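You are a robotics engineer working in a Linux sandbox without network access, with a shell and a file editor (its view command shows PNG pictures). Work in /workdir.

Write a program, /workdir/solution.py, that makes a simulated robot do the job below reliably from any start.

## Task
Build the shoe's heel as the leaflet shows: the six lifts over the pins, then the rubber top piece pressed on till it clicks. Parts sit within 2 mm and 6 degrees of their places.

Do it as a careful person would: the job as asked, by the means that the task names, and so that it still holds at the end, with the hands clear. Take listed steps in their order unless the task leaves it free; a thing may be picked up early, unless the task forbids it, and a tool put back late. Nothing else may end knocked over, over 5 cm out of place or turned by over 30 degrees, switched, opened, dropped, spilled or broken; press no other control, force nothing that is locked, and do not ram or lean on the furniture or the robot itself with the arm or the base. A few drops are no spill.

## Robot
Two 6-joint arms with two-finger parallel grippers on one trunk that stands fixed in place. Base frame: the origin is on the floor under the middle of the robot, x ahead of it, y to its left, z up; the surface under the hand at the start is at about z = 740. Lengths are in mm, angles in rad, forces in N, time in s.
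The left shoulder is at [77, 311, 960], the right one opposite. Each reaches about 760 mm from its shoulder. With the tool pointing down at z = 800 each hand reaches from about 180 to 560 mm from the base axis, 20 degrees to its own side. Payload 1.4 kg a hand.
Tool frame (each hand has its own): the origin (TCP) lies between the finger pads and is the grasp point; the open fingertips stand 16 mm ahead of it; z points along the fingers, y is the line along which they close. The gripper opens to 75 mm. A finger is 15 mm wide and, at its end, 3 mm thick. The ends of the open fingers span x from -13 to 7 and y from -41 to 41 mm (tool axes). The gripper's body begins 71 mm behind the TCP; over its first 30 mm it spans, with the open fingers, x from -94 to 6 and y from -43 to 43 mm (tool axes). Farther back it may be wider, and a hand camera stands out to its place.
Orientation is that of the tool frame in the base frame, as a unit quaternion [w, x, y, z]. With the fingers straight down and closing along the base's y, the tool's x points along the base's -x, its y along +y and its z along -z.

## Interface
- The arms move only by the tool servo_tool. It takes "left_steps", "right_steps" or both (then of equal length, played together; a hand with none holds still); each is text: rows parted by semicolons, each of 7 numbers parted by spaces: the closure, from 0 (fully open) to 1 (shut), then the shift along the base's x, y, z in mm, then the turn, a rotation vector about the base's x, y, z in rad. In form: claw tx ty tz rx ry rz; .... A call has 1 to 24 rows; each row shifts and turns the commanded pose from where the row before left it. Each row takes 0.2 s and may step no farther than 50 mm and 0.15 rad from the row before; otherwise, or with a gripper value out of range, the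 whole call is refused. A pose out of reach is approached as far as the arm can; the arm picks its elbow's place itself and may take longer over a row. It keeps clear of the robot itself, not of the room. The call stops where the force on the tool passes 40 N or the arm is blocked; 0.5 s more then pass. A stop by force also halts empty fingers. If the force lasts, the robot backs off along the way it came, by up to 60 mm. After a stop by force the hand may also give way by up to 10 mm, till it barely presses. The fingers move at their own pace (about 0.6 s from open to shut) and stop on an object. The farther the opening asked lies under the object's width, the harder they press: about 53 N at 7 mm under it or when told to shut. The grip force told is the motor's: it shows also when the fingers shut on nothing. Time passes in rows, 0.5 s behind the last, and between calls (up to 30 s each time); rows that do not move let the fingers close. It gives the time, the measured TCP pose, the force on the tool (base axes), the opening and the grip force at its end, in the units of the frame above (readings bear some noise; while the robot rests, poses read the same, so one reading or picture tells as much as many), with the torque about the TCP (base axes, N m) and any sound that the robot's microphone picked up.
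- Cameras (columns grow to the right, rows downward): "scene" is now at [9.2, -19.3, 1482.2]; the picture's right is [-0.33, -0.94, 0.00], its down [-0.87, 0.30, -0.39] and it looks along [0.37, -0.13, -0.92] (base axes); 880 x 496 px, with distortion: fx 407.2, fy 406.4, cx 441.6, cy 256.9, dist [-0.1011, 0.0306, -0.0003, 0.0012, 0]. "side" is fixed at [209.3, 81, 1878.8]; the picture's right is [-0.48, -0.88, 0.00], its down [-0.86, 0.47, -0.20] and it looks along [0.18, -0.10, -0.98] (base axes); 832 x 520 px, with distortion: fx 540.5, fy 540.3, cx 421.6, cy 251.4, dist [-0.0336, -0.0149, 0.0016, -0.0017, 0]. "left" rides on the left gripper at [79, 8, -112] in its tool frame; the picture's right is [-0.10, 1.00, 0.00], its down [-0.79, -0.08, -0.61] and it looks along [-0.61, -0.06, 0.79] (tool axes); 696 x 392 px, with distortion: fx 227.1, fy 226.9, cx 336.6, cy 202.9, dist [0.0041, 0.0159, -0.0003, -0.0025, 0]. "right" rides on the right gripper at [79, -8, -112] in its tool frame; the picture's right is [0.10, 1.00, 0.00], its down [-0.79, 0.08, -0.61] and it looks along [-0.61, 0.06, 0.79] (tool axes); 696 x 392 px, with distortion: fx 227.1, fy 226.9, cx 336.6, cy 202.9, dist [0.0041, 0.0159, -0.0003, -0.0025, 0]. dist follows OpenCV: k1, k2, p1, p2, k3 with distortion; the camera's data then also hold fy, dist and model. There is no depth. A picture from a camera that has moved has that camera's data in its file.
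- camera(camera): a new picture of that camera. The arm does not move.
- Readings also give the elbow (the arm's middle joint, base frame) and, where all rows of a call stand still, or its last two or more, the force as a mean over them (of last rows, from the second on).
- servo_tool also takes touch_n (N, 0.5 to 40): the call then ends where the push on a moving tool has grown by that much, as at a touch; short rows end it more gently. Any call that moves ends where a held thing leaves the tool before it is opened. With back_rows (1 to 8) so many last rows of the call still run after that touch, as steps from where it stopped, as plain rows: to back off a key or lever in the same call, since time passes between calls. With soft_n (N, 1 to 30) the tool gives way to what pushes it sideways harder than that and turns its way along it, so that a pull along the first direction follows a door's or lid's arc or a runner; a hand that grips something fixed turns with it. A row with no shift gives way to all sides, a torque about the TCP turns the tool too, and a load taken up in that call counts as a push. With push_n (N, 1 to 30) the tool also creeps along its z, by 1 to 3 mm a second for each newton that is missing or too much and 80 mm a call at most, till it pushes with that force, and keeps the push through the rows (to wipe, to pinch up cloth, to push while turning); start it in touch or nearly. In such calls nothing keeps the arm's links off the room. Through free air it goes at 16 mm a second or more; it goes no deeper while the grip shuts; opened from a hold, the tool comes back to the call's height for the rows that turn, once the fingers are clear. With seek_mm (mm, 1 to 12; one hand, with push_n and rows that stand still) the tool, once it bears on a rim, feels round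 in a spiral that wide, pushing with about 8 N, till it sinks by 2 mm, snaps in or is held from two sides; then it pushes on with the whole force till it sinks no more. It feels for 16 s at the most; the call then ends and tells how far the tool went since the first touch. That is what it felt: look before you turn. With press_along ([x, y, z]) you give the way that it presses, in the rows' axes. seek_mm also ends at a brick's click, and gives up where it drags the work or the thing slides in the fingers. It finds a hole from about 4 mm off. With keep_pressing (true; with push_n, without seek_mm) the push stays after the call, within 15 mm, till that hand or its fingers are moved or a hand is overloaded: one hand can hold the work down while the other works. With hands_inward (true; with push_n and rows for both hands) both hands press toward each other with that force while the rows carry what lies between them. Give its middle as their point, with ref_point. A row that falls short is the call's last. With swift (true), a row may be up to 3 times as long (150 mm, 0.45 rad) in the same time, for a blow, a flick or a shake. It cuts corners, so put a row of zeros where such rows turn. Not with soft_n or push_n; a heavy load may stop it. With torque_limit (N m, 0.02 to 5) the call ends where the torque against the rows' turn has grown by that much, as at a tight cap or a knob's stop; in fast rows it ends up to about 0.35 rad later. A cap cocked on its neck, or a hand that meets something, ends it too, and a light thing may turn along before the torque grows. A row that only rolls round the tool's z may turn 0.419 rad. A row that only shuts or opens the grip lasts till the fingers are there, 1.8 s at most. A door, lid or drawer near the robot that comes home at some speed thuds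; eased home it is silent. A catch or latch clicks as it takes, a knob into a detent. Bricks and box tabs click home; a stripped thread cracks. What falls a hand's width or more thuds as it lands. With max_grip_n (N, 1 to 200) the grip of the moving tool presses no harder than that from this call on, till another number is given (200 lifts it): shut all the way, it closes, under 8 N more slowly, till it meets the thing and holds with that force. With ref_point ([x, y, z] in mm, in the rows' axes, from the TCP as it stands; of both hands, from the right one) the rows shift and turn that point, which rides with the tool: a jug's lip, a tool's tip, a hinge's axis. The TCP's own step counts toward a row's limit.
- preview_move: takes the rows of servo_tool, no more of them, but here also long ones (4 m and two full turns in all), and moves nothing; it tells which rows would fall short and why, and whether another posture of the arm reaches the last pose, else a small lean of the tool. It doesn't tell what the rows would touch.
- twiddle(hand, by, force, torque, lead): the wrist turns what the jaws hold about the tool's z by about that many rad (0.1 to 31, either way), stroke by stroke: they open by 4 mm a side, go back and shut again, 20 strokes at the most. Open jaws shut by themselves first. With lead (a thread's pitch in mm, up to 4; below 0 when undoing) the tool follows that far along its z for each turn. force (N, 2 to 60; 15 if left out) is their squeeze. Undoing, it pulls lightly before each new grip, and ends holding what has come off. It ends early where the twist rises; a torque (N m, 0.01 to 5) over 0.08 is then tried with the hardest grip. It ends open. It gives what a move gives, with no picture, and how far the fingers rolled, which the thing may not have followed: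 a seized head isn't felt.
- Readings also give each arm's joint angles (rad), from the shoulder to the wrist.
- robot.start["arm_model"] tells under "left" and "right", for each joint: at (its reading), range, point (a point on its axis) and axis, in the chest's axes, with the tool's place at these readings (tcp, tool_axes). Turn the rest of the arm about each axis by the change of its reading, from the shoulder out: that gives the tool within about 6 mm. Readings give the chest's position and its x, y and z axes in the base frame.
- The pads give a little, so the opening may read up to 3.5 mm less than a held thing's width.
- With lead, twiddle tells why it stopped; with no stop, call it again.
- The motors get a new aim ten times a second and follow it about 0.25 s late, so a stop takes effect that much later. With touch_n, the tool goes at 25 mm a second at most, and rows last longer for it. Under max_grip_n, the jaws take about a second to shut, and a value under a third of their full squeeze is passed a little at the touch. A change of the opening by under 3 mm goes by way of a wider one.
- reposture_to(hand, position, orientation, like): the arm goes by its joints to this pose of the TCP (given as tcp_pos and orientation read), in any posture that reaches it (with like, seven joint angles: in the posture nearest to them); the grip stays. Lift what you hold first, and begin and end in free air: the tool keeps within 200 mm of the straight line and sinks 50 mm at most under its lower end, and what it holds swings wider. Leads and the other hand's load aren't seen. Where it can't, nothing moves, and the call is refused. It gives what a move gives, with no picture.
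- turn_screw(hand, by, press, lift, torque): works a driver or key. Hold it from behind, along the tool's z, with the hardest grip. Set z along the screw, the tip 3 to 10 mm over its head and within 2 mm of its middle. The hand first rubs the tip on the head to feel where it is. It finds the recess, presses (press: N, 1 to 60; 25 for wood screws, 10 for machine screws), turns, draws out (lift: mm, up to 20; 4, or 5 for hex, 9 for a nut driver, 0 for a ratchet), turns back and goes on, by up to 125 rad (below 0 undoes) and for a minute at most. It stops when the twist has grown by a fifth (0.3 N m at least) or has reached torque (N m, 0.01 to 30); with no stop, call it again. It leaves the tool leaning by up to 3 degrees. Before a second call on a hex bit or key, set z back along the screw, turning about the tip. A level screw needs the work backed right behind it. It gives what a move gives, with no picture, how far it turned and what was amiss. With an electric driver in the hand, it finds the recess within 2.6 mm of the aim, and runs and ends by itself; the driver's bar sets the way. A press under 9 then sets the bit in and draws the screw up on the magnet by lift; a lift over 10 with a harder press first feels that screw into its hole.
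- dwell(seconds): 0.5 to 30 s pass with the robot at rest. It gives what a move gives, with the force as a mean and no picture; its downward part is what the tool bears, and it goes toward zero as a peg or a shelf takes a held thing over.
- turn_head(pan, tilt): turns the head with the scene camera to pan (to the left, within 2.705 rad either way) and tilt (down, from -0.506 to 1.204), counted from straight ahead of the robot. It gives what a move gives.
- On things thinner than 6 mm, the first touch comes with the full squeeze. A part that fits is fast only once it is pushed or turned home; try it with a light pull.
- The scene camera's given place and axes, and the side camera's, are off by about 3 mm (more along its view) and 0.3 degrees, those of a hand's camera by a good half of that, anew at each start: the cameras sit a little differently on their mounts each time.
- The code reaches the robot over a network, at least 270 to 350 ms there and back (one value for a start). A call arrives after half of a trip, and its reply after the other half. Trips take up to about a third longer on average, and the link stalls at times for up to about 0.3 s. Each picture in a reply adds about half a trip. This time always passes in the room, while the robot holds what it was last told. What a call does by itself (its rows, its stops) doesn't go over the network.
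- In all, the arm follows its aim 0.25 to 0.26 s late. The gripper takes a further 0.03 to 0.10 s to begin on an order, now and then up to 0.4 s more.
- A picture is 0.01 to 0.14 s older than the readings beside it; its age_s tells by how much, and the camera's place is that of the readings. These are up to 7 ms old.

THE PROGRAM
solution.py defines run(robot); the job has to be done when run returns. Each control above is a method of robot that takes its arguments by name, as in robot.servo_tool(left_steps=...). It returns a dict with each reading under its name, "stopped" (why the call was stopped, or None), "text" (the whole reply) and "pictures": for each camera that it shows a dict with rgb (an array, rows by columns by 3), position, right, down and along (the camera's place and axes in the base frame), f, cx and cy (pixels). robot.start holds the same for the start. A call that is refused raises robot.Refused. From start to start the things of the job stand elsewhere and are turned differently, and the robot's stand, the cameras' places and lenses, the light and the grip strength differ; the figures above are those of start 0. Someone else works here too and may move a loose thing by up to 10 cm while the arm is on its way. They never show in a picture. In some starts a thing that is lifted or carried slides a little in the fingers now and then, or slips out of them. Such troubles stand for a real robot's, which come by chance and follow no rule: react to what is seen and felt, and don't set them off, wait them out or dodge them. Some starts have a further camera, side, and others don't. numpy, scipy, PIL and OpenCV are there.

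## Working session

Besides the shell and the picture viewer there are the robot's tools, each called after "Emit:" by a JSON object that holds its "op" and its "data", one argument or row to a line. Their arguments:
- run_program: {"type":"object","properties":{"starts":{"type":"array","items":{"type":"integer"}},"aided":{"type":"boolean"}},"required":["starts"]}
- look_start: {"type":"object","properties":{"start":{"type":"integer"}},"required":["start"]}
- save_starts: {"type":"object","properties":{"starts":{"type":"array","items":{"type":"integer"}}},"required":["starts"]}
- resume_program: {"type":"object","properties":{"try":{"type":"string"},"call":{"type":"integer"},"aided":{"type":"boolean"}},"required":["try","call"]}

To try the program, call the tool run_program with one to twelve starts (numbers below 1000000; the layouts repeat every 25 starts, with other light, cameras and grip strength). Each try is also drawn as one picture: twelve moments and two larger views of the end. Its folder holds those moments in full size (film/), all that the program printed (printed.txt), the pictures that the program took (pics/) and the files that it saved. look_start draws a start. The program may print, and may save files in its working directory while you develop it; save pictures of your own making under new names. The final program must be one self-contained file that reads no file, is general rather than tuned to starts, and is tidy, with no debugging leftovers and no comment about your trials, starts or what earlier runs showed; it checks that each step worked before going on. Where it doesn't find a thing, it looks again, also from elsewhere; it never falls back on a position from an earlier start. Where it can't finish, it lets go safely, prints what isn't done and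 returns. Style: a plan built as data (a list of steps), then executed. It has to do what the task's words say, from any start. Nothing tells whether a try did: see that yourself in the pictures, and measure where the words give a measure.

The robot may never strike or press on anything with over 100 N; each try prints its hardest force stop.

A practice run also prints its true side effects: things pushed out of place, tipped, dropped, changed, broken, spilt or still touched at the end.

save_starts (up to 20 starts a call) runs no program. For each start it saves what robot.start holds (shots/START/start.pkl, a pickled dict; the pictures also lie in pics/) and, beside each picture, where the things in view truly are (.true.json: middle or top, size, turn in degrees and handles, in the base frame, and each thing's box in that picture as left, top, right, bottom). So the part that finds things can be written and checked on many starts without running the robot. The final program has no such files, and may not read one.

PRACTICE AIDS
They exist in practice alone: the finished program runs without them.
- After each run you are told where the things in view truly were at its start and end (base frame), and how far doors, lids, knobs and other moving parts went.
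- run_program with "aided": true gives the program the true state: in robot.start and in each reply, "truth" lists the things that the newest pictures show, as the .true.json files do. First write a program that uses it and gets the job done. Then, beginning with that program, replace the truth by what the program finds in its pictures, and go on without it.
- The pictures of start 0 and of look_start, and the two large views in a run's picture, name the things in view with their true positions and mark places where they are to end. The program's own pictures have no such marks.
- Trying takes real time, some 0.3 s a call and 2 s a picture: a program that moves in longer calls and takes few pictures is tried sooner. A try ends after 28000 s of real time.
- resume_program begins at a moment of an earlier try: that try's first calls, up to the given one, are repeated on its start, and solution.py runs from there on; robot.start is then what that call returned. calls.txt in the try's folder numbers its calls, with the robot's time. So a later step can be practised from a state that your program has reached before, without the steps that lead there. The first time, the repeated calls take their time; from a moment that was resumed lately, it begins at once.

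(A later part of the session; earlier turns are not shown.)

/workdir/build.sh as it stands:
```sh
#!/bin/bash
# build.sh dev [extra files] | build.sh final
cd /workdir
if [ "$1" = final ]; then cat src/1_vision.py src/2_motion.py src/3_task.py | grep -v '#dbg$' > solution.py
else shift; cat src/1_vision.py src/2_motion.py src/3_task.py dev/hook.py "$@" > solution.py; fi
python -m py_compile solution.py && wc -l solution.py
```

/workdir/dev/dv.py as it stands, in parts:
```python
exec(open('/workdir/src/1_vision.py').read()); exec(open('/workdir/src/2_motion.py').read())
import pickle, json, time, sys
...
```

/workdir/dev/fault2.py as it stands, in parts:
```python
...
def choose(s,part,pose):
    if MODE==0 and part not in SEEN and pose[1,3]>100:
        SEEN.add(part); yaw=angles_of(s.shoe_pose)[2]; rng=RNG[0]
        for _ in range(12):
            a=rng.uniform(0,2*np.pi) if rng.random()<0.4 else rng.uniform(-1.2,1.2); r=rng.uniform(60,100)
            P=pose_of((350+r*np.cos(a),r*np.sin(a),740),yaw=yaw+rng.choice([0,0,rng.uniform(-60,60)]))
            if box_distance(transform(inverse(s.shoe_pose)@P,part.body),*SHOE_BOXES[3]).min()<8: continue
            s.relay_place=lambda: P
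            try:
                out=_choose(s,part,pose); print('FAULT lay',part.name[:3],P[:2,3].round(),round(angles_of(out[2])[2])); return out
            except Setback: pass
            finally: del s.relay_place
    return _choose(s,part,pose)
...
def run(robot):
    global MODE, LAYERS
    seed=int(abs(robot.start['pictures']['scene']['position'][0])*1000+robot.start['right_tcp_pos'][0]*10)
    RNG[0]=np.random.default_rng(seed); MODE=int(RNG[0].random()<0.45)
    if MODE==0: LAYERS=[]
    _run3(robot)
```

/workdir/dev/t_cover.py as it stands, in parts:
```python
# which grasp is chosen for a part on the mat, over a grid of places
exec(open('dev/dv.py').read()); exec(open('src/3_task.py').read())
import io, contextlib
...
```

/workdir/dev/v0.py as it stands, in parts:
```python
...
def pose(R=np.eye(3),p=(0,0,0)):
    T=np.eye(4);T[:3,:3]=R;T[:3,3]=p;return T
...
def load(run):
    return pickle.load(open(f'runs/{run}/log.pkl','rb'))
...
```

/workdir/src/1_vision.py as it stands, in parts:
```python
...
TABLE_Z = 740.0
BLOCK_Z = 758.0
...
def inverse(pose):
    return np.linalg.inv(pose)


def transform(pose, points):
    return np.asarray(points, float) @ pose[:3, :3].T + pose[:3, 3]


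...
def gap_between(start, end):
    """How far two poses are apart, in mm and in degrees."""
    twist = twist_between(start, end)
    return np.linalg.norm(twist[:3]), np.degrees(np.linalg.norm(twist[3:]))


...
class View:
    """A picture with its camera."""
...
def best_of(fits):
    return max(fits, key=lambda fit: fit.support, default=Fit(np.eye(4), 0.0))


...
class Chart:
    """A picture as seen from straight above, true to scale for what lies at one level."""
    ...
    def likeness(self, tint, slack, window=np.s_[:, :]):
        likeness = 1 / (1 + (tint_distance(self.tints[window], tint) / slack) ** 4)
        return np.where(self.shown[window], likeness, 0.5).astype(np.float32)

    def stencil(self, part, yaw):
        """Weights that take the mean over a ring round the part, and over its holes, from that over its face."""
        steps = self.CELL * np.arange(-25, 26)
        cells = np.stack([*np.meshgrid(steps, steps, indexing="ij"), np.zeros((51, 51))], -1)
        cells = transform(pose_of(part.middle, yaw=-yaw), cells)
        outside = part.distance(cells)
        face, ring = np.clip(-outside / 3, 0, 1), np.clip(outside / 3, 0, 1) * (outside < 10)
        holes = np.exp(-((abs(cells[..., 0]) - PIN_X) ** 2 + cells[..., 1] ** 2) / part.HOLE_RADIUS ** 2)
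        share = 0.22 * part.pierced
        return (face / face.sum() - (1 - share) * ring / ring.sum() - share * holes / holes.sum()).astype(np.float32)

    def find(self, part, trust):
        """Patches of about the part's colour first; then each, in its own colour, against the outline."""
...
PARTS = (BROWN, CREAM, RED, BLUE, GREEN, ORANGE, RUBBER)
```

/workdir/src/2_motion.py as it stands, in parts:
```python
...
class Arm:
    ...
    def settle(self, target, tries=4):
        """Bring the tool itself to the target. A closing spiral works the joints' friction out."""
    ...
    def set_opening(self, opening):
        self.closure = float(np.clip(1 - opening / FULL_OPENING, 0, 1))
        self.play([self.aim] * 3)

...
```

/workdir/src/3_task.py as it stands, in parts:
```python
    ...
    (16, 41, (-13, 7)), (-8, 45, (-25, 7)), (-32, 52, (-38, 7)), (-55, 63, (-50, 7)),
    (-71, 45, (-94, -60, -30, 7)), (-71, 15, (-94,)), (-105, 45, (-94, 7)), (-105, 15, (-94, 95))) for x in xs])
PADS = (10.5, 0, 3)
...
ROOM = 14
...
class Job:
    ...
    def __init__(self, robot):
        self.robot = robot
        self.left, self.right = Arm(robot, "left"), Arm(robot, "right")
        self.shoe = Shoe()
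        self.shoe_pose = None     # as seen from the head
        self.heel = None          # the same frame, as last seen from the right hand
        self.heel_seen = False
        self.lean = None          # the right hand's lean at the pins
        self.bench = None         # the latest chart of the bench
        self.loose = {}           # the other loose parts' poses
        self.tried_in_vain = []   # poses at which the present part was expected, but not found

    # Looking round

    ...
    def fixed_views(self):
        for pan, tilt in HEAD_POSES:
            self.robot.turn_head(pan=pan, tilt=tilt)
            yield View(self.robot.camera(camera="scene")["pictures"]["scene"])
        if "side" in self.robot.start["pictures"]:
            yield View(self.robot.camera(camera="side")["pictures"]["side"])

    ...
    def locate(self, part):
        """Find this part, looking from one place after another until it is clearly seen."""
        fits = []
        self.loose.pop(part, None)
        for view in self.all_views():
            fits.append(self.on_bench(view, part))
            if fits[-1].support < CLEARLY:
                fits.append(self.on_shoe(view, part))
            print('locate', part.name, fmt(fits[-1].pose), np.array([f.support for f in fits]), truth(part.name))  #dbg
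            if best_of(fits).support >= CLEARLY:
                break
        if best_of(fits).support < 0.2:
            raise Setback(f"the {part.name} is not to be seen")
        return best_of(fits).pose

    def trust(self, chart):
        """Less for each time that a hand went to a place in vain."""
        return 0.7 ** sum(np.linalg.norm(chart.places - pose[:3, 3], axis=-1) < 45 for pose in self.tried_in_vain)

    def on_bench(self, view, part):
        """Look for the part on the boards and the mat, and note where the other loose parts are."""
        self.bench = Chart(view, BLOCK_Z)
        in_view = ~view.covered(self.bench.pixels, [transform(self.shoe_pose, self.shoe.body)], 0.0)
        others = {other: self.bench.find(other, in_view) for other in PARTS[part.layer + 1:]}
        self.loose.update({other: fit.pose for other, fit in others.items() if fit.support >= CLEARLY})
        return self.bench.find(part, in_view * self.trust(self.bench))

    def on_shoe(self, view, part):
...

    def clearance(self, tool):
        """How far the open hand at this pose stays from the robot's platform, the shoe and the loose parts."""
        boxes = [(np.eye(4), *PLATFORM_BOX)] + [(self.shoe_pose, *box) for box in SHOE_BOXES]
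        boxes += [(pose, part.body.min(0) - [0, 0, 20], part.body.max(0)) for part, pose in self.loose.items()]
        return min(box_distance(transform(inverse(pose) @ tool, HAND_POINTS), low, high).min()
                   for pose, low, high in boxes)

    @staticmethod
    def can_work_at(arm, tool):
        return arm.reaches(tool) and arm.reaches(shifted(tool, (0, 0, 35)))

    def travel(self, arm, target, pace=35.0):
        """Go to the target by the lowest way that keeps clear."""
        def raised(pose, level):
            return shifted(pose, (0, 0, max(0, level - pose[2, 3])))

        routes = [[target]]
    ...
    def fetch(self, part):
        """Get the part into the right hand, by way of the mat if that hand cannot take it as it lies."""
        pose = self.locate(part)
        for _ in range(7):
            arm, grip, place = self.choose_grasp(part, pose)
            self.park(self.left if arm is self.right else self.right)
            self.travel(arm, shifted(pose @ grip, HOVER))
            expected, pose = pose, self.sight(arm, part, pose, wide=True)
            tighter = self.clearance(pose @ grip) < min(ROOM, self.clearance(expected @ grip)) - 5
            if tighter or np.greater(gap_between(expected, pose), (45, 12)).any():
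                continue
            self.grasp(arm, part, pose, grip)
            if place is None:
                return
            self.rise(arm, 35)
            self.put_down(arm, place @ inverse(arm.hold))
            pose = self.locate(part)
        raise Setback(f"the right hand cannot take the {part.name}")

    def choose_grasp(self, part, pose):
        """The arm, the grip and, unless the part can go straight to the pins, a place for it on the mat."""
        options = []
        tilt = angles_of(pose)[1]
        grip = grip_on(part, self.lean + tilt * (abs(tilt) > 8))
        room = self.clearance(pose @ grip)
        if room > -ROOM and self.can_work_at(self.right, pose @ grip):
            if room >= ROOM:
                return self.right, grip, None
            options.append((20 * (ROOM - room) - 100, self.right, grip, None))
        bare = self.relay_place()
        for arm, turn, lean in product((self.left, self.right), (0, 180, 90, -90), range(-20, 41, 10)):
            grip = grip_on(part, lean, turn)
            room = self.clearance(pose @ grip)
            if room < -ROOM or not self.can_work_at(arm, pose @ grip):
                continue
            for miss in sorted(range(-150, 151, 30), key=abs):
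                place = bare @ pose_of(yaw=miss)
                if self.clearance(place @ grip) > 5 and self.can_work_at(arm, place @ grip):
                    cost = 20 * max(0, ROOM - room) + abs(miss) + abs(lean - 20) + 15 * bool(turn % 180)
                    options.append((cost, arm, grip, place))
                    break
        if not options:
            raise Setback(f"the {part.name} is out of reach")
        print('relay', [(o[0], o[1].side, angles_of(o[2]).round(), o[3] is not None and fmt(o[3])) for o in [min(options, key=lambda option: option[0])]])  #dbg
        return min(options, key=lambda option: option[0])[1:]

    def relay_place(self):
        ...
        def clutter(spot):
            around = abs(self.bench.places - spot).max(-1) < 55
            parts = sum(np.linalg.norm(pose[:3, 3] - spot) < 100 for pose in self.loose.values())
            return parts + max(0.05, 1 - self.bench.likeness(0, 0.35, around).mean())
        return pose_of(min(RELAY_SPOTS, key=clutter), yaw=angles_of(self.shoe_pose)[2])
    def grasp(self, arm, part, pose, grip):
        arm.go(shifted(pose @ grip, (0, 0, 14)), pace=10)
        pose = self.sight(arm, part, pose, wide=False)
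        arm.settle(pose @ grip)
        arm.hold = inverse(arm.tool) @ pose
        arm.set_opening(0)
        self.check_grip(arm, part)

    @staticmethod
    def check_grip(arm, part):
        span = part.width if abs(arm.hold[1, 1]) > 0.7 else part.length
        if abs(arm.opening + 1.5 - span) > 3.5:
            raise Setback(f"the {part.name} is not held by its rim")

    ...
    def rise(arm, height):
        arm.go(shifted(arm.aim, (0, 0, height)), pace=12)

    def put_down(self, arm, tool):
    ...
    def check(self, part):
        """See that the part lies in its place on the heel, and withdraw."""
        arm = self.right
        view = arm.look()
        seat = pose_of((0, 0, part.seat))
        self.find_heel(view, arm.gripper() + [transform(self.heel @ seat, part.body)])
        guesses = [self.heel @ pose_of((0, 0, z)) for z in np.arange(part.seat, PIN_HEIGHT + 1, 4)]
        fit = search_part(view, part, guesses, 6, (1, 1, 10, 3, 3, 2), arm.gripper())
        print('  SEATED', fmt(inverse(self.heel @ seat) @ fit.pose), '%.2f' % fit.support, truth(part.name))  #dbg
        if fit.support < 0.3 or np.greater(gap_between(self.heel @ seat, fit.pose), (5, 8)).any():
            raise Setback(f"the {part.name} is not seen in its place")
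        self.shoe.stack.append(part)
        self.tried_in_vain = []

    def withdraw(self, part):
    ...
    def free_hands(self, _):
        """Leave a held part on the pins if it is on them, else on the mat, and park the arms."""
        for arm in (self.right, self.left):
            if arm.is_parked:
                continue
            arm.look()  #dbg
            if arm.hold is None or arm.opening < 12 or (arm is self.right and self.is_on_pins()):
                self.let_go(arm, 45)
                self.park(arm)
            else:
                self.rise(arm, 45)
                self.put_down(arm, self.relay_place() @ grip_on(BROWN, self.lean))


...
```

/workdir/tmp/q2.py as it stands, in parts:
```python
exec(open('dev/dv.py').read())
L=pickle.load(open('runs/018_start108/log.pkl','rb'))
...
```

View /workdir/runs/018_start108/film.png

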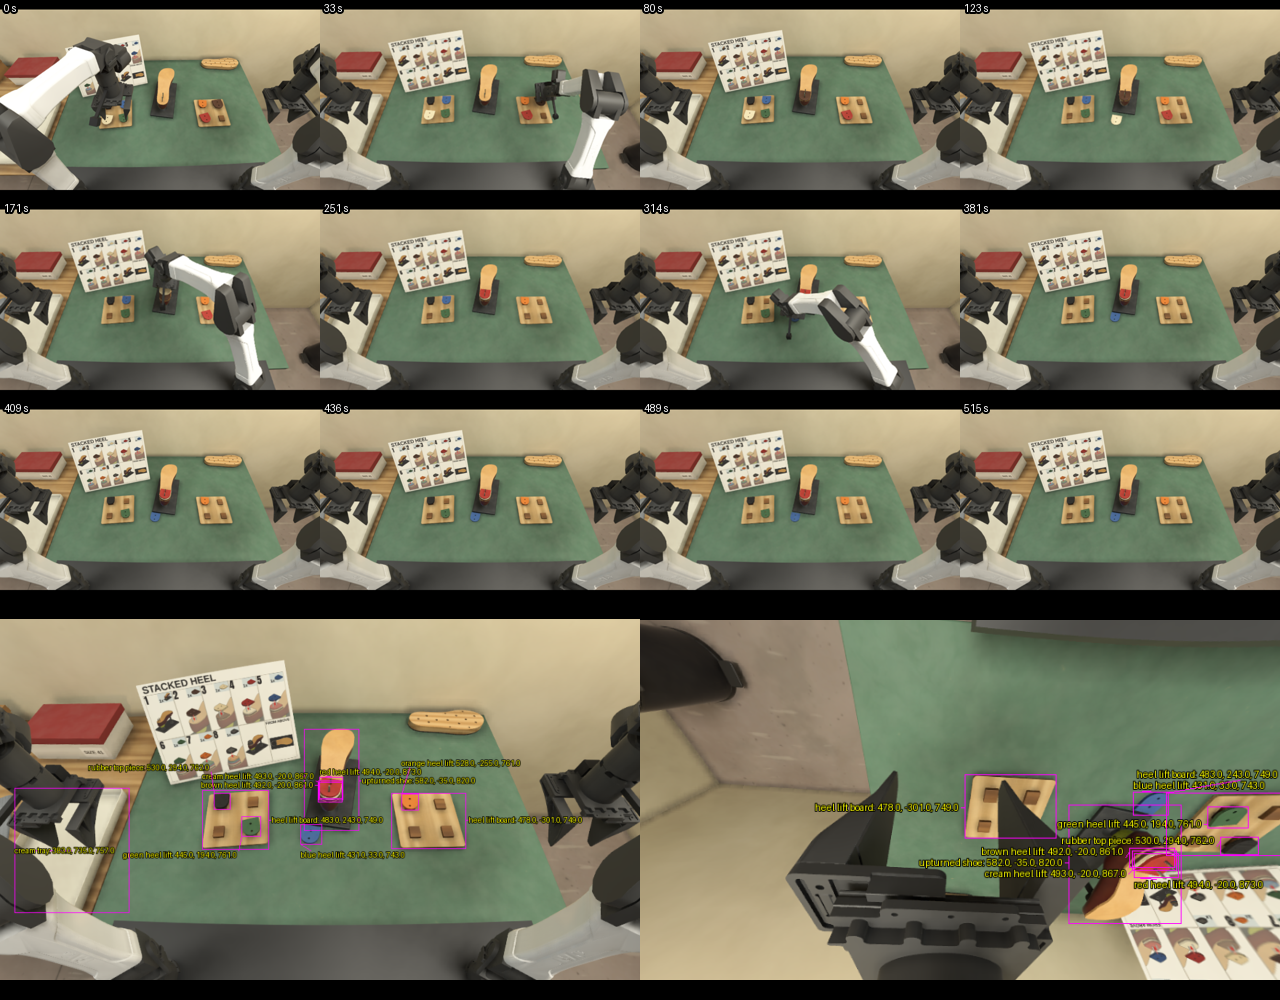

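```bash
cd /workdir; export OMP_NUM_THREADS=1 OPENBLAS_NUM_THREADS=1
python - <<'E'
p='src/1_vision.py'; s=open(p).read()
s=s.replace('''    def stencil(self, part, yaw):''','''    def mat_share(self, spot, inner, outer):
        """How much of a ring round the spot is bare mat."""
        distance = np.linalg.norm(self.places[..., :2] - spot[:2], axis=-1)
        return self.likeness(0, 0.35, (inner <= distance) & (distance < outer)).mean()

    def stencil(self, part, yaw):''')
s=s.replace('''        return best_of(fits)

BROWN =''','''        return best_of(fits)


BROWN =''')
open(p,'w').write(s)
p='src/3_task.py'; s=open(p).read()
s=s.replace('''    (-71, 45, (-94, -60, -30, 7)), (-71, 15, (-94,)), (-105''','''    (-64, 45, (-97, -60, -30, 7)), (-64, 15, (-97,)), (-105''')
s=s.replace('''        return self.bench.find(part, in_view * self.trust(self.bench))
''','''        trust = in_view * self.trust(self.bench)
        fit = self.bench.find(part, trust)
        if fit.support and self.bench.mat_share(fit.pose[:3, 3], 42, 55) > 0.45:
            return Chart(view, TABLE_Z).find(part, trust)
        return fit
''')
s=s.replace('''            around = abs(self.bench.places - spot).max(-1) < 55
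''','')
s=s.replace("1 - self.bench.likeness(0, 0.35, around).mean())","1 - self.bench.mat_share(spot, 0, 60))")
s=s.replace('''        self.tried_in_vain = []   # poses at which the present part was expected, but not found
''','''        self.tried_in_vain = []   # poses at which the present part was expected, but not found
        self.failed_grasps = []   # tool poses at which it could not be gripped
''')
s=s.replace('''        self.shoe.stack.append(part)
        self.tried_in_vain = []
''','''        self.shoe.stack.append(part)
        self.tried_in_vain, self.failed_grasps = [], []
''')
s=s.replace('''    @staticmethod
    def can_work_at''','''    def room_to_grasp(self, tool):
        """The clearance as far as it matters, less for each grasp like this one that has failed."""
        alike = sum(np.less(gap_between(tool, failed), (30, 8)).all() for failed in self.failed_grasps)
        return min(ROOM, self.clearance(tool)) - 8 * alike

    @staticmethod
    def can_work_at''')
s=s.replace("room = self.clearance(pose @ grip)","room = self.room_to_grasp(pose @ grip)")
s=s.replace("cost = 20 * max(0, ROOM - room) +","cost = 20 * (ROOM - room) +")
s=s.replace("tighter = self.clearance(pose @ grip) < min(ROOM, self.clearance(expected @ grip)) - 5","tighter = self.room_to_grasp(pose @ grip) < self.room_to_grasp(expected @ grip) - 12")
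s=s.replace('''            self.rise(arm, 35)
            self.put_down(arm, place @''','''            self.rise(arm, 45)
            self.put_down(arm, place @''')
s=s.replace('''        arm.settle(pose @ grip)
        arm.hold = inverse(arm.tool) @ pose
        arm.set_opening(0)
        self.check_grip(arm, part)
''','''        try:
            arm.settle(pose @ grip)
            arm.hold = inverse(arm.tool) @ pose
            arm.set_opening(0)
            self.check_grip(arm, part)
        except Setback:
            self.failed_grasps.append(pose @ grip)
            raise
''')
open(p,'w').write(s)
E
cat > dev/t_level.py <<'E'
# level choice and position error of the head's survey, from logged runs
exec(open('dev/dv.py').read()); exec(open('src/3_task.py').read())
import glob
Q=[]
for f in sorted(glob.glob(f'runs/{sys.argv[1]}*/log.pkl'))[int(sys.argv[2])::2]:
    L=pickle.load(open(f,'rb')); seen=set()
    for n,k,r in L:
        if n!='camera' or k['camera']!='scene': continue
        T={t['name'].split()[0]:t for t in r['truth'] if 'tray' not in t['name']}
        todo=[p for p in PARTS if p.name.split()[0] in T and T[p.name.split()[0]]['centre'][2]<800 and (p.layer,*np.round(np.array(T[p.name.split()[0]]['centre'])/20)) not in seen]
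        if not todo: continue
        v=View(r['pictures']['scene']); c=Chart(v,BLOCK_Z); one=np.ones(c.shown.shape)
        for p in todo:
            t=T[p.name.split()[0]]; seen.add((p.layer,*np.round(np.array(t['centre'])/20)))
            g=c.find(p,one); m=c.mat_share(g.pose[:3,3],42,55)
            if m>0.45: g=Chart(v,TABLE_Z).find(p,one)
            Q.append((t['centre'][2]<750,m,g.support,*(transform(g.pose,p.middle)-t['centre'])[:2]))
Q=np.array(Q)
for mat in (0,1):
    q=Q[Q[:,0]==mat]; print('mat' if mat else 'board',len(q),'min',q.min(0)[1:],'max',q.max(0)[1:],'mean',q.mean(0)[1:])
E
python dev/t_level.py 018 0 & python dev/t_level.py 018 1; wait
```

```text
board 42 min [  0.3    0.68  -6.   -15.  ] max [ 0.67  0.94 15.   16.  ] mean [0.49 0.79 6.05 1.12]
mat 28 min [ 0.93  0.64 -4.   -4.  ] max [1.   0.94 2.   8.  ] mean [ 0.99  0.84 -1.82  0.79]
board 42 min [  0.3   0.7  -8.  -12. ] max [ 0.67  0.94 19.   12.  ] mean [0.49 0.8  8.83 0.83]
mat 34 min [ 0.9   0.71 -8.   -2.  ] max [1.   0.95 5.   5.  ] mean [ 0.98  0.84 -0.06  1.26]
```

```bash
cd /workdir; export OMP_NUM_THREADS=1 OPENBLAS_NUM_THREADS=1; sed -i 's/42, 55) > 0.45:/42, 55) > 0.8:/' src/3_task.py; sed -i 's/if m>0.45/if m>0.8/' dev/t_level.py; python dev/t_level.py 018 0 & python dev/t_cover.py 8; wait; sed -i 's/MODE=int(RNG\[0\].random()<0.45)/MODE=0/; s/r=rng.uniform(60,100)/r=rng.uniform(80,100)/' dev/fault2.py; ./build.sh dev dev/fault.py dev/fault2.py
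```

```text
[491.13 -20.61 859.  ] [ 0.  0. -9.] 32
     120         90          60          30          0           -30         -60         -90         -120       
450   l20/0:26    l30/-90:25  D32/0:-4    l-10/90:-1  l-20/90:-2  X           r40/90:-10  r40/90:0    r30/90:27  
430   l20/0:30    D32/0:16    l40/0:7     l40/0:3     l40/0:-1    l40/0:-6    r40/90:-7   D32/0:-3    r30/90:30  
410   D32/0:45    D32/0:23    D32/0:9     l40/0:22    l40/0:18    l40/0:13    l40/0:8     D32/0:3     r30/90:33  
390   D32/0:59    D32/0:37    D32/0:29    D32/0:25    D32/0:20    D32/0:15    D32/0:10    D32/0:8     D32/0:24   
370   D32/0:45    D32/0:45    D32/0:45    D32/0:44    D32/0:40    D32/0:35    D32/0:30    D32/0:27    D32/0:44   
350   D32/0:25    D32/0:25    D32/0:25    D32/0:25    D32/0:25    D32/0:25    D32/0:25    D32/0:25    D32/0:25   
330   l20/0:20    l20/0:20    l20/0:20    l20/0:20    l20/0:20    l20/0:20    l20/0:20    l20/0:20    l20/0:20   
board 42 min [ 0.3   0.68 -8.   -2.  ] max [0.67 0.92 5.   5.  ] mean [0.49 0.78 0.79 1.12]
mat 34 min [ 0.9   0.71 -8.   -2.  ] max [1.   0.95 5.   5.  ] mean [ 0.98  0.84 -0.06  1.26]
310   l10/0:16    l10/0:16    l10/0:16    l10/0:16    l10/0:16    l10/0:16    l10/0:16    l10/0:16    l10/0:16   
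290   l20/-90:33  l20/-90:33  l20/-90:33  l20/-90:33  l20/-90:33  l20/-90:33  l20/-90:33  l20/-90:33  l20/-90:33 
270   l20/-90:13  l20/-90:13  l20/-90:13  l20/-90:13  l20/-90:13  l20/-90:13  l20/-90:13  l20/-90:13  l20/-90:13 
250   l-20/0:21   l-20/0:21   l-20/0:21   l-20/0:21   l-20/0:21   l-20/0:21   l-20/0:21   r-20/0:21   r-20/0:21  
1222 solution.py
```

Emit:
{"op": "run_program", "data": {
  "starts": [108,114,200,301,402,503,610,711,805,907],
  "aided": true
}}

```text
start 108: the program ran to its end; ended at 695 s after 336 calls; force stops 0; side effects: none; picture: runs/019_start108/film.png
truly, at the start (base frame, mm): upturned shoe middle [582.0, -35.0, 820.0], turned -99.0 degrees; brown heel lift middle [525.0, -346.0, 761.0], turned -81.0 degrees; cream heel lift middle [434.0, 285.0, 761.0], turned -97.0 degrees; red heel lift middle [434.0, -255.0, 761.0], turned -74.0 degrees; blue heel lift middle [536.0, 201.0, 761.0], turned -90.0 degrees; green heel lift middle [445.0, 194.0, 761.0], turned -75.0 degrees; orange heel lift middle [528.0, -255.0, 761.0], turned -98.0 degrees; rubber top piece middle [530.0, 294.0, 762.0], turned -85.0 degrees; heel lift board middle [483.0, 243.0, 749.0], turned -85.0 degrees; heel lift board middle [478.0, -301.0, 749.0], turned -89.0 degrees
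truly, at the end (base frame, mm): upturned shoe middle [582.0, -35.0, 820.0], turned -99.0 degrees; brown heel lift middle [492.0, -20.0, 861.0], turned -99.0 degrees; cream heel lift middle [492.0, -20.0, 867.0], turned -99.0 degrees; red heel lift middle [493.0, -20.0, 873.0], turned -99.0 degrees; blue heel lift middle [495.0, -20.0, 879.0], turned -99.0 degrees; green heel lift middle [495.0, -20.0, 885.0], turned -99.0 degrees; orange heel lift middle [496.0, -20.0, 891.0], turned -99.0 degrees; rubber top piece middle [497.0, -21.0, 899.0], turned -99.0 degrees; heel lift board middle [478.0, -301.0, 749.0], turned -89.0 degrees; cream tray middle [383.0, 735.0, 757.0], turned -90.0 degrees; heel lift board middle [483.0, 243.0, 749.0], turned -85.0 degrees
FAULT lay cre [394.  82.] -9
FAULT lay blu [403. -62.] -9
FAULT lay gre [395.  83.] -9
FAULT lay rub [310. -87.] 25
end: calls 336 t 694.4

start 114: the program ran to its end; ended at 809 s after 397 calls; force stops 0; side effects: none; picture: runs/019_start114/film.png
truly, at the start (base frame, mm): upturned shoe middle [578.0, -46.0, 820.0], turned -86.0 degrees; brown heel lift middle [536.0, -317.0, 761.0], turned -71.0 degrees; cream heel lift middle [460.0, 269.0, 761.0], turned -102.0 degrees; red heel lift middle [430.0, -243.0, 761.0], turned -64.0 degrees; blue heel lift middle [555.0, 178.0, 761.0], turned -95.0 degrees; green heel lift middle [464.0, 178.0, 761.0], turned -80.0 degrees; orange heel lift middle [523.0, -226.0, 761.0], turned -88.0 degrees; rubber top piece middle [557.0, 270.0, 762.0], turned -90.0 degrees; heel lift board middle [482.0, -280.0, 749.0], turned -79.0 degrees; cream tray middle [383.0, 735.0, 757.0], turned -90.0 degrees; heel lift board middle [506.0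, 224.0, 749.0], turned -90.0 degrees
truly, at the end (base frame, mm): upturned shoe middle [578.0, -46.0, 820.0], turned -86.0 degrees; brown heel lift middle [487.0, -53.0, 861.0], turned -86.0 degrees; cream heel lift middle [487.0, -53.0, 867.0], turned -85.0 degrees; red heel lift middle [489.0, -53.0, 873.0], turned -85.0 degrees; blue heel lift middle [490.0, -53.0, 879.0], turned -85.0 degrees; green heel lift middle [491.0, -53.0, 885.0], turned -85.0 degrees; orange heel lift middle [492.0, -53.0, 891.0], turned -85.0 degrees; rubber top piece middle [492.0, -53.0, 899.0], turned -85.0 degrees; heel lift board middle [482.0, -280.0, 749.0], turned -79.0 degrees; cream tray middle [383.0, 735.0, 757.0], turned -90.0 degrees; heel lift board middle [506.0, 224.0, 749.0], turned -90.0 degrees
FAULT lay cre [381. -80.] 55
FAULT lay blu [422.  54.] 5
FAULT lay gre [411. -68.] 5
Setback: the green lift is not where it was seen
FAULT lay rub [267.   4.] 5
end: calls 397 t 809.2

start 200: the program ran to its end; ended at 842 s after 397 calls; force stops 0; side effects: none; picture: runs/019_start200/film.png
truly, at the start (base frame, mm): upturned shoe middle [575.0, -56.0, 820.0], turned -99.0 degrees; brown heel lift middle [524.0, -373.0, 761.0], turned -97.0 degrees; cream heel lift middle [458.0, 256.0, 761.0], turned -95.0 degrees; red heel lift middle [461.0, -260.0, 761.0], turned -90.0 degrees; blue heel lift middle [562.0, 177.0, 761.0], turned -88.0 degrees; green heel lift middle [472.0, 166.0, 761.0], turned -73.0 degrees; orange heel lift middle [552.0, -286.0, 761.0], turned -114.0 degrees; rubber top piece middle [553.0, 269.0, 762.0], turned -83.0 degrees; heel lift board middle [492.0, -317.0, 749.0], turned -105.0 degrees; cream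 tray middle [383.0, 735.0, 757.0], turned -90.0 degrees; heel lift board middle [508.0, 216.0, 749.0], turned -83.0 degrees
truly, at the end (base frame, mm): upturned shoe middle [575.0, -56.0, 820.0], turned -99.0 degrees; brown heel lift middle [485.0, -42.0, 861.0], turned -99.0 degrees; cream heel lift middle [485.0, -41.0, 867.0], turned -99.0 degrees; red heel lift middle [486.0, -42.0, 873.0], turned -98.0 degrees; blue heel lift middle [488.0, -42.0, 879.0], turned -98.0 degrees; green heel lift middle [488.0, -43.0, 885.0], turned -99.0 degrees; orange heel lift middle [489.0, -42.0, 891.0], turned -99.0 degrees; rubber top piece middle [490.0, -43.0, 899.0], turned -99.0 degrees; heel lift board middle [492.0, -317.0, 749.0], turned -105.0 degrees; cream tray middle [383.0, 735.0, 757.0], turned -90.0 degrees; heel lift board middle [508.0, 216.0, 749.0], turned -83.0 degrees
FAULT lay cre [395. -69.] -12
FAULT lay blu [415.  54.] 41
FAULT lay gre [267.  10.] 11
Setback: the green lift is not where it was seen
FAULT lay rub [409.  57.] -9
end: calls 397 t 841.9

start 301: the program ran to its end; ended at 760 s after 366 calls; force stops 0; side effects: none; picture: runs/019_start301/film.png
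truly, at the start (base frame, mm): upturned shoe middle [575.0, -43.0, 820.0], turned -105.0 degrees; brown heel lift middle [539.0, -358.0, 761.0], turned -85.0 degrees; cream heel lift middle [466.0, 280.0, 761.0], turned -115.0 degrees; red heel lift middle [454.0, -261.0, 761.0], turned -78.0 degrees; blue heel lift middle [537.0, 170.0, 761.0], turned -108.0 degrees; green heel lift middle [449.0, 190.0, 761.0], turned -93.0 degrees; orange heel lift middle [548.0, -268.0, 761.0], turned -102.0 degrees; rubber top piece middle [560.0, 259.0, 762.0], turned -103.0 degrees; heel lift board middle [496.0, -310.0, 749.0], turned -93.0 degrees; cream tray middle [383.0, 735.0, 757.0], turned -90.0 degrees; heel lift board middle [500.0, 225.0, 749.0], turned -103.0 degrees
truly, at the end (base frame, mm): upturned shoe middle [575.0, -43.0, 820.0], turned -105.0 degrees; brown heel lift middle [487.0, -20.0, 861.0], turned -104.0 degrees; cream heel lift middle [487.0, -20.0, 867.0], turned -105.0 degrees; red heel lift middle [488.0, -20.0, 873.0], turned -104.0 degrees; blue heel lift middle [489.0, -20.0, 879.0], turned -105.0 degrees; green heel lift middle [490.0, -20.0, 885.0], turned -104.0 degrees; orange heel lift middle [491.0, -21.0, 891.0], turned -105.0 degrees; rubber top piece middle [491.0, -21.0, 899.0], turned -105.0 degrees; heel lift board middle [496.0, -310.0, 749.0], turned -93.0 degrees; cream tray middle [383.0, 735.0, 757.0], turned -90.0 degrees; heel lift board middle [500.0, 225.0, 749.0], turned -103.0 degrees
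FAULT lay cre [410.  65.] -15
FAULT lay blu [411.  68.] -15
FAULT lay gre [350.  85.] -15
FAULT lay rub [312. -75.] -17
end: calls 366 t 760.2

start 402: the program ran to its end; ended at 716 s after 347 calls; force stops 0; side effects: none; picture: runs/019_start402/film.png
truly, at the start (base frame, mm): upturned shoe middle [574.0, -13.0, 820.0], turned -91.0 degrees; brown heel lift middle [518.0, -376.0, 761.0], turned -96.0 degrees; cream heel lift middle [450.0, 258.0, 761.0], turned -88.0 degrees; red heel lift middle [453.0, -264.0, 761.0], turned -89.0 degrees; blue heel lift middle [563.0, 191.0, 761.0], turned -81.0 degrees; green heel lift middle [474.0, 170.0, 761.0], turned -66.0 degrees; orange heel lift middle [545.0, -289.0, 761.0], turned -113.0 degrees; rubber top piece middle [544.0, 281.0, 762.0], turned -76.0 degrees; heel lift board middle [485.0, -320.0, 749.0], turned -104.0 degrees; cream tray middle [383.0, 735.0, 757.0], turned -90.0 degrees; heel lift board middle [505.0, 224.0, 749.0], turned -76.0 degrees
truly, at the end (base frame, mm): upturned shoe middle [574.0, -13.0, 820.0], turned -91.0 degrees; brown heel lift middle [483.0, -12.0, 861.0], turned -93.0 degrees; cream heel lift middle [483.0, -12.0, 867.0], turned -91.0 degrees; red heel lift middle [484.0, -12.0, 873.0], turned -89.0 degrees; blue heel lift middle [485.0, -12.0, 879.0], turned -91.0 degrees; green heel lift middle [486.0, -12.0, 885.0], turned -91.0 degrees; orange heel lift middle [487.0, -12.0, 891.0], turned -91.0 degrees; rubber top piece middle [488.0, -12.0, 899.0], turned -91.0 degrees; heel lift board middle [485.0, -320.0, 749.0], turned -104.0 degrees; cream tray middle [383.0, 735.0, 757.0], turned -90.0 degrees; heel lift board middle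 [505.0, 224.0, 749.0], turned -76.0 degrees
FAULT lay cre [404. -70.] -1
Setback: the cream lift is not held by its rim
   OFF AIM [-15.68   2.99 -30.4    0.01   0.09  -0.04]
FAULT lay blu [391. -83.] -5
FAULT lay gre [338.  98.] 49
FAULT lay rub [392.  87.] -1
end: calls 347 t 715.8

start 503: the program ran to its end; ended at 700 s after 352 calls; force stops 0; side effects: none; picture: runs/019_start503/film.png
truly, at the start (base frame, mm): upturned shoe middle [582.0, -55.0, 820.0], turned -96.0 degrees; brown heel lift middle [530.0, -351.0, 761.0], turned -79.0 degrees; cream heel lift middle [455.0, 262.0, 761.0], turned -97.0 degrees; red heel lift middle [436.0, -262.0, 761.0], turned -72.0 degrees; blue heel lift middle [556.0, 178.0, 761.0], turned -90.0 degrees; green heel lift middle [465.0, 172.0, 761.0], turned -75.0 degrees; orange heel lift middle [530.0, -259.0, 761.0], turned -96.0 degrees; rubber top piece middle [551.0, 270.0, 762.0], turned -85.0 degrees; heel lift board middle [482.0, -307.0, 749.0], turned -87.0 degrees; cream tray middle [383.0, 735.0, 757.0], turned -90.0 degrees; heel lift board middle [504.0, 220.0, 749.0], turned -85.0 degrees
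truly, at the end (base frame, mm): upturned shoe middle [582.0, -55.0, 820.0], turned -96.0 degrees; brown heel lift middle [491.0, -45.0, 861.0], turned -95.0 degrees; cream heel lift middle [492.0, -45.0, 867.0], turned -96.0 degrees; red heel lift middle [493.0, -46.0, 873.0], turned -96.0 degrees; blue heel lift middle [494.0, -46.0, 879.0], turned -95.0 degrees; green heel lift middle [495.0, -46.0, 885.0], turned -95.0 degrees; orange heel lift middle [496.0, -46.0, 891.0], turned -95.0 degrees; rubber top piece middle [496.0, -46.0, 899.0], turned -96.0 degrees; heel lift board middle [482.0, -307.0, 749.0], turned -87.0 degrees; cream tray middle [383.0, 735.0, 757.0], turned -90.0 degrees; heel lift board middle [504.0, 220.0, 749.0], turned -85.0 degrees
FAULT lay cre [289.  63.] -61
Setback: the cream lift is not where it was seen
   OFF AIM [ -2.54   2.68 -18.77   0.01   0.     0.01]
FAULT lay blu [360. -91.] -6
FAULT lay gre [369.  94.] -6
FAULT lay rub [293.  59.] -6
end: calls 352 t 700.0

start 610: the program ran to its end; ended at 684 s after 333 calls; force stops 0; side effects: none; picture: runs/019_start610/film.png
truly, at the start (base frame, mm): upturned shoe middle [576.0, -40.0, 820.0], turned -78.0 degrees; brown heel lift middle [539.0, -352.0, 761.0], turned -71.0 degrees; cream heel lift middle [442.0, 269.0, 761.0], turned -98.0 degrees; red heel lift middle [433.0, -279.0, 761.0], turned -64.0 degrees; blue heel lift middle [542.0, 184.0, 761.0], turned -91.0 degrees; green heel lift middle [451.0, 178.0, 761.0], turned -76.0 degrees; orange heel lift middle [526.0, -262.0, 761.0], turned -88.0 degrees; rubber top piece middle [538.0, 276.0, 762.0], turned -86.0 degrees; heel lift board middle [485.0, -316.0, 749.0], turned -79.0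 degrees; cream tray middle [383.0, 735.0, 757.0], turned -90.0 degrees; heel lift board middle [490.0, 227.0, 749.0], turned -86.0 degrees
truly, at the end (base frame, mm): upturned shoe middle [576.0, -40.0, 820.0], turned -78.0 degrees; brown heel lift middle [487.0, -59.0, 861.0], turned -78.0 degrees; cream heel lift middle [486.0, -59.0, 867.0], turned -77.0 degrees; red heel lift middle [488.0, -58.0, 873.0], turned -78.0 degrees; blue heel lift middle [488.0, -59.0, 879.0], turned -78.0 degrees; green heel lift middle [489.0, -58.0, 885.0], turned -78.0 degrees; orange heel lift middle [490.0, -58.0, 891.0], turned -77.0 degrees; rubber top piece middle [491.0, -58.0, 899.0], turned -77.0 degrees; heel lift board middle [485.0, -316.0, 749.0], turned -79.0 degrees; cream tray middle [383.0, 735.0, 757.0], turned -90.0 degrees; heel lift board middle [490.0, 227.0, 749.0], turned -86.0 degrees
FAULT lay cre [371.  82.] 12
FAULT lay blu [431.  42.] 12
FAULT lay gre [386. -91.] 70
FAULT lay rub [254.  21.] 12
end: calls 333 t 683.8

start 711: the program ran to its end; ended at 662 s after 309 calls; force stops 0; side effects: none; picture: runs/019_start711/film.png
truly, at the start (base frame, mm): upturned shoe middle [577.0, -52.0, 820.0], turned -95.0 degrees; brown heel lift middle [541.0, -355.0, 761.0], turned -88.0 degrees; cream heel lift middle [453.0, 281.0, 761.0], turned -107.0 degrees; red heel lift middle [461.0, -254.0, 761.0], turned -81.0 degrees; blue heel lift middle [539.0, 182.0, 761.0], turned -100.0 degrees; green heel lift middle [448.0, 190.0, 761.0], turned -85.0 degrees; orange heel lift middle [555.0, -265.0, 761.0], turned -105.0 degrees; rubber top piece middle [549.0, 273.0, 762.0], turned -95.0 degrees; heel lift board middle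 [500.0, -305.0, 749.0], turned -96.0 degrees; cream tray middle [383.0, 735.0, 757.0], turned -90.0 degrees; heel lift board middle [494.0, 232.0, 749.0], turned -95.0 degrees
truly, at the end (base frame, mm): upturned shoe middle [577.0, -52.0, 820.0], turned -95.0 degrees; brown heel lift middle [486.0, -44.0, 861.0], turned -95.0 degrees; cream heel lift middle [487.0, -44.0, 867.0], turned -97.0 degrees; red heel lift middle [488.0, -44.0, 873.0], turned -97.0 degrees; blue heel lift middle [488.0, -44.0, 879.0], turned -96.0 degrees; green heel lift middle [489.0, -44.0, 885.0], turned -97.0 degrees; orange heel lift middle [490.0, -45.0, 891.0], turned -96.0 degrees; rubber top piece middle [491.0, -44.0, 899.0], turned -94.0 degrees; heel lift board middle [500.0, -305.0, 749.0], turned -96.0 degrees; cream tray middle [383.0, 735.0, 757.0], turned -90.0 degrees; heel lift board middle [494.0, 232.0, 749.0], turned -95.0 degrees
FAULT lay cre [386.  86.] 2
FAULT lay blu [328.  95.] 16
FAULT lay gre [360.  91.] 22
FAULT lay rub [409. -77.] -5
   OFF AIM [ 3.17 -1.29 14.17 -0.   -0.02  0.01]
   OFF AIM [ -4.1    4.3  -20.9    0.02   0.03  -0.01]
end: calls 309 t 661.3

start 805: the program ran to its end; ended at 741 s after 359 calls; force stops 0; side effects: none; picture: runs/019_start805/film.png
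truly, at the start (base frame, mm): upturned shoe middle [594.0, -27.0, 820.0], turned -90.0 degrees; brown heel lift middle [578.0, -372.0, 761.0], turned -74.0 degrees; cream heel lift middle [484.0, 277.0, 761.0], turned -95.0 degrees; red heel lift middle [475.0, -294.0, 761.0], turned -67.0 degrees; blue heel lift middle [588.0, 197.0, 761.0], turned -88.0 degrees; green heel lift middle [498.0, 186.0, 761.0], turned -73.0 degrees; orange heel lift middle [569.0, -281.0, 761.0], turned -91.0 degrees; rubber top piece middle [579.0, 289.0, 762.0], turned -83.0 degrees; cream tray middle [433.0, 735.0, 757.0], turned -90.0 degrees
truly, at the end (base frame, mm): upturned shoe middle [595.0, -27.0, 820.0], turned -90.0 degrees; brown heel lift middle [503.0, -26.0, 861.0], turned -90.0 degrees; cream heel lift middle [504.0, -26.0, 867.0], turned -90.0 degrees; red heel lift middle [505.0, -26.0, 873.0], turned -90.0 degrees; blue heel lift middle [506.0, -26.0, 879.0], turned -90.0 degrees; green heel lift middle [506.0, -26.0, 885.0], turned -90.0 degrees; orange heel lift middle [507.0, -27.0, 891.0], turned -89.0 degrees; rubber top piece middle [508.0, -27.0, 899.0], turned -90.0 degrees; heel lift board middle [525.0, -333.0, 749.0], turned -82.0 degrees; cream tray middle [433.0, 735.0, 757.0], turned -90.0 degrees; heel lift board middle [534.0, 237.0, 749.0], turned -83.0 degrees
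FAULT lay cre [394. -68.] 0
Setback: the cream lift is not where it was seen
FAULT lay blu [409.  55.] 0
FAULT lay gre [411.  76.] 0
FAULT lay rub [319.  75.] 1
end: calls 359 t 741.0

start 907: the program ran to its end; ended at 770 s after 372 calls; force stops 0; side effects: none; picture: runs/019_start907/film.png
truly, at the start (base frame, mm): upturned shoe middle [585.0, -38.0, 820.0], turned -88.0 degrees; brown heel lift middle [544.0, -360.0, 761.0], turned -74.0 degrees; cream heel lift middle [471.0, 271.0, 761.0], turned -104.0 degrees; red heel lift middle [442.0, -280.0, 761.0], turned -67.0 degrees; blue heel lift middle [562.0, 176.0, 761.0], turned -97.0 degrees; green heel lift middle [471.0, 180.0, 761.0], turned -82.0 degrees; orange heel lift middle [536.0, -269.0, 761.0], turned -91.0 degrees; rubber top piece middle [567.0, 268.0, 762.0], turned -92.0 degrees; heel lift board middle [492.0, -321.0, 749.0], turned -82.0 degrees; cream tray middle [383.0, 735.0, 757.0], turned -90.0 degrees
truly, at the end (base frame, mm): upturned shoe middle [585.0, -38.0, 820.0], turned -88.0 degrees; brown heel lift middle [493.0, -42.0, 861.0], turned -87.0 degrees; cream heel lift middle [495.0, -41.0, 867.0], turned -87.0 degrees; red heel lift middle [495.0, -42.0, 873.0], turned -87.0 degrees; blue heel lift middle [496.0, -41.0, 879.0], turned -87.0 degrees; green heel lift middle [498.0, -41.0, 885.0], turned -88.0 degrees; orange heel lift middle [498.0, -41.0, 891.0], turned -88.0 degrees; rubber top piece middle [499.0, -41.0, 899.0], turned -88.0 degrees; heel lift board middle [492.0, -321.0, 749.0], turned -82.0 degrees; cream tray middle [383.0, 735.0, 757.0], turned -90.0 degrees; heel lift board middle [515.0, 224.0, 749.0], turned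 -92.0 degrees
FAULT lay cre [275.  29.] 2
FAULT lay blu [414. -60.] 2
FAULT lay gre [415.  48.] 40
FAULT lay rub [414.  69.] 2
end: calls 372 t 769.7
```

```bash
cd /workdir; for f in 1_vision 2_motion 3_task; do cp src/$f.py tmp/${f}_v4.py; done; grep -B14 -A3 "OFF AIM" runs/019_start402/out.txt | cut -c1-170; echo ----; grep -B12 -A3 "OFF AIM" runs/019_start503/out.txt | cut -c1-170; echo ----; grep -B9 -A3 "OFF AIM" runs/019_start711/out.txt | cut -c1-170; for s in 114 200 805; do echo ---; grep -B5 -A7 Setback runs/019_start$s/out.txt | cut -c1-170; done
```

```text
  sight left [455.84 254.07 770.72] [-0.4 -4.9  3.2] 0.85 true [450.0, 258.0, 761.0] 2 0
  sight left [452.02 252.86 771.93] [-0.8 -4.9  2.9] 0.70 true [450.0, 258.0, 761.0] 2 0
   settle [0.45 0.57 0.27]
  put down [408.75 -71.18 761.4 ] [ 0.2 -1.4  0.1]
locate cream lift [414.15 -42.   740.  ] [0. 0. 0.] [0.88] true [413.0, -48.0, 743.0] -1 0
relay [(np.float64(223.03627081537016), 'left', array([180.,  40., 180.]), '[350.   0. 740.] [ 0.   0.  -0.5]')]
  sight left [410.94 -73.67 751.46] [-4.6 -3.4  0.5] 0.77 true [413.0, -48.0, 743.0] -1 0
  sight left [406.45 -71.91 751.77] [-5.  -2.9  0.6] 0.67 true [413.0, -48.0, 743.0] -1 0
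   settle [ 5.82 -1.05 10.85]
   settle [ 4.42 -1.15  8.55]
   settle [ 3.72 -0.75  7.75]
   settle [ 4.62 -2.05  7.25]
Setback: the cream lift is not held by its rim
== free_hands None call 67
   OFF AIM [-15.68   2.99 -30.4    0.01   0.09  -0.04]
== find_shoe cream lift call 72
shoe [483.41  -4.53 861.62] [ 0.1  0.5 -0.6] 0.84
== fetch cream lift call 74
----
== free_hands None call 63
== find_shoe cream lift call 68
shoe [487.5  -46.17 865.01] [-0.1  0.6 -5.5] 0.81
== fetch cream lift call 70
locate cream lift [230.05  51.86 740.  ] [  0.   0. -70.] [0.88] true [233.0, 50.0, 743.0] -68 0
relay [(np.float64(532.6761820421751), 'left', array([180., -20., 180.]), '[350.   0. 740.] [ 0.   0.  24.4]')]
  sight left [228.5   48.42 744.64] [ -0.1  -0.6 -66.8] 0.96 true [233.0, 50.0, 743.0] -68 0
  sight left [229.08  48.59 744.79] [ -0.   -0.8 -66.6] 0.93 true [233.0, 50.0, 743.0] -68 0
   settle [ 1.11 -0.12  4.73]
   settle [ 0.81 -0.22  4.53]
   settle [ 0.71 -0.32  4.43]
   settle [ 0.31 -0.62  4.13]
   OFF AIM [ -2.54   2.68 -18.77   0.01   0.     0.01]
  put down [351.14  -0.18 743.36] [-0.1 -0.6 24.1]
locate cream lift [350.14   2.05 740.  ] [ 0.  0. 20.] [0.88] true [351.0, 2.0, 743.0] 22 0
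  sight right [351.51   9.74 742.38] [ 1.9  5.3 19.4] 0.78 true [351.0, 2.0, 743.0] 22 0
----
== find_shoe rubber top piece call 241
shoe [490.99 -49.83 860.67] [-0.3 -1.6 -5.2] 0.78
== fetch rubber top piece call 243
locate rubber top piece [549.9 268.  755.5] [0. 0. 0.] [0.89] true [549.0, 273.0, 762.0] -5 0
relay [(20, 'left', array([180.,  40., 180.]), '[408.82 -77.03 740.  ] [ 0.   0.  -5.3]')]
FAULT lay rub [409. -77.] -5
  sight left [548.84 271.73 768.43] [ 2.6 -3.9 -5.9] 0.92 true [549.0, 273.0, 762.0] -5 0
  sight left [547.13 272.84 769.46] [ 2.7 -4.1 -5.3] 0.86 true [549.0, 273.0, 762.0] -5 0
   settle [-0.14 -0.47 -0.35]
   OFF AIM [ 3.17 -1.29 14.17 -0.   -0.02  0.01]
  put down [413.47 -78.67 767.38] [-0.  -1.8 -4.5]
   OFF AIM [ -4.1    4.3  -20.9    0.02   0.03  -0.01]
locate rubber top piece [419.92 -67.64 737.5 ] [ 0.  0. -5.] [0.87] true [420.0, -62.0, 744.0] -5 0
relay [(np.float64(217.79051555138437), 'left', array([180.,  40., 180.]), '[350.   0. 740.] [ 0.   0.  -5.3]')]
  sight left [413.8  -80.64 754.72] [-1.2 -4.1 -5.6] 0.79 true [420.0, -62.0, 744.0] -5 0
---
   settle [ 0.54 -0.05  0.56]
  put down [354.2   -3.1  746.19] [-0.9 -0.3  4.6]
locate green lift [359.61  11.79 740.  ] [0. 0. 5.] [0.72] true [361.0, 8.0, 743.0] 5 0
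  sight right [356.96   3.27 734.  ] [0.3 2.6 4.2] 0.67 true [361.0, 8.0, 743.0] 5 0
  sight right [358.97   0.66 737.92] [ 2.5  2.  13.8] 0.17 true [401.0, -79.0, 743.0] -6 0
Setback: the green lift is not where it was seen
== free_hands None call 229
== find_shoe green lift call 234
shoe [486.54 -48.98 863.7 ] [-0.   0.5  4.4] 0.83
== fetch green lift call 236
locate green lift [399.61 -75.79 740.  ] [ 0.  0. -5.] [0.71] true [401.0, -79.0, 743.0] -6 0
relay [(20, 'left', array([180.,  40., 180.]), '[350.   0. 740.] [0.  0.  4.6]')]
  sight left [394.3  -92.05 748.44] [-1.1 -1.4 -7.2] 0.76 true [401.0, -79.0, 743.0] -6 0
---
   settle [ 0.5  -0.1   0.03]
  put down [352.05  -1.38 744.62] [ 0.1 -0.5 -9.3]
locate green lift [351.64   8.42 740.  ] [  0.   0. -10.] [0.73] true [355.0, 7.0, 743.0] -9 0
  sight right [344.12  19.68 741.56] [ 3.1  2.7 -9.2] 0.67 true [355.0, 7.0, 743.0] -9 0
  sight right [342.81  18.96 754.83] [ 5.6  5.4 -4.7] 0.09 true [295.0, -60.0, 743.0] -17 0
Setback: the green lift is not where it was seen
== free_hands None call 240
== find_shoe green lift call 245
shoe [485.43 -42.64 861.11] [-0.3 -1.2 -9.3] 0.81
== fetch green lift call 247
locate green lift [291.74 -59.18 740.  ] [  0.   0. -20.] [0.65] true [295.0, -60.0, 743.0] -17 0
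relay [(15, 'left', array([-180.,   20.,   90.]), '[350.   0. 740.] [ 0.   0.  -9.2]')]
  sight left [289.06 -72.11 745.09] [ -1.3  -1.2 -18. ] 0.75 true [295.0, -60.0, 743.0] -17 0
---
   settle [-0.46  0.29 -0.26]
  put down [396.92 -70.62 745.77] [-0.7 -1.  -0.2]
locate cream lift [400.15 -56.   740.  ] [0. 0. 0.] [0.89] true [397.0, -60.0, 743.0] 2 0
  sight right [397.86 -63.82 737.69] [-2.1  2.3  4.8] 0.77 true [397.0, -60.0, 743.0] 2 0
  sight right [393.64 -53.81 750.36] [-0.9  4.5  6.3] 0.07 true [415.0, 22.0, 743.0] 16 0
Setback: the cream lift is not where it was seen
== free_hands None call 62
== find_shoe cream lift call 67
shoe [503.59 -21.6  862.58] [ 0.1  0.5 -0. ] 0.89
== fetch cream lift call 69
locate cream lift [418.14  28.04 740.  ] [ 0.  0. 15.] [0.88] true [415.0, 22.0, 743.0] 16 0
relay [(np.float64(91.18196119678842), 'left', array([180.,  40., 180.]), '[350.   0. 740.] [0. 0. 0.]')]
  sight left [413.93  13.84 745.81] [ 0.1 -1.4 14. ] 0.76 true [415.0, 22.0, 743.0] 16 0
```

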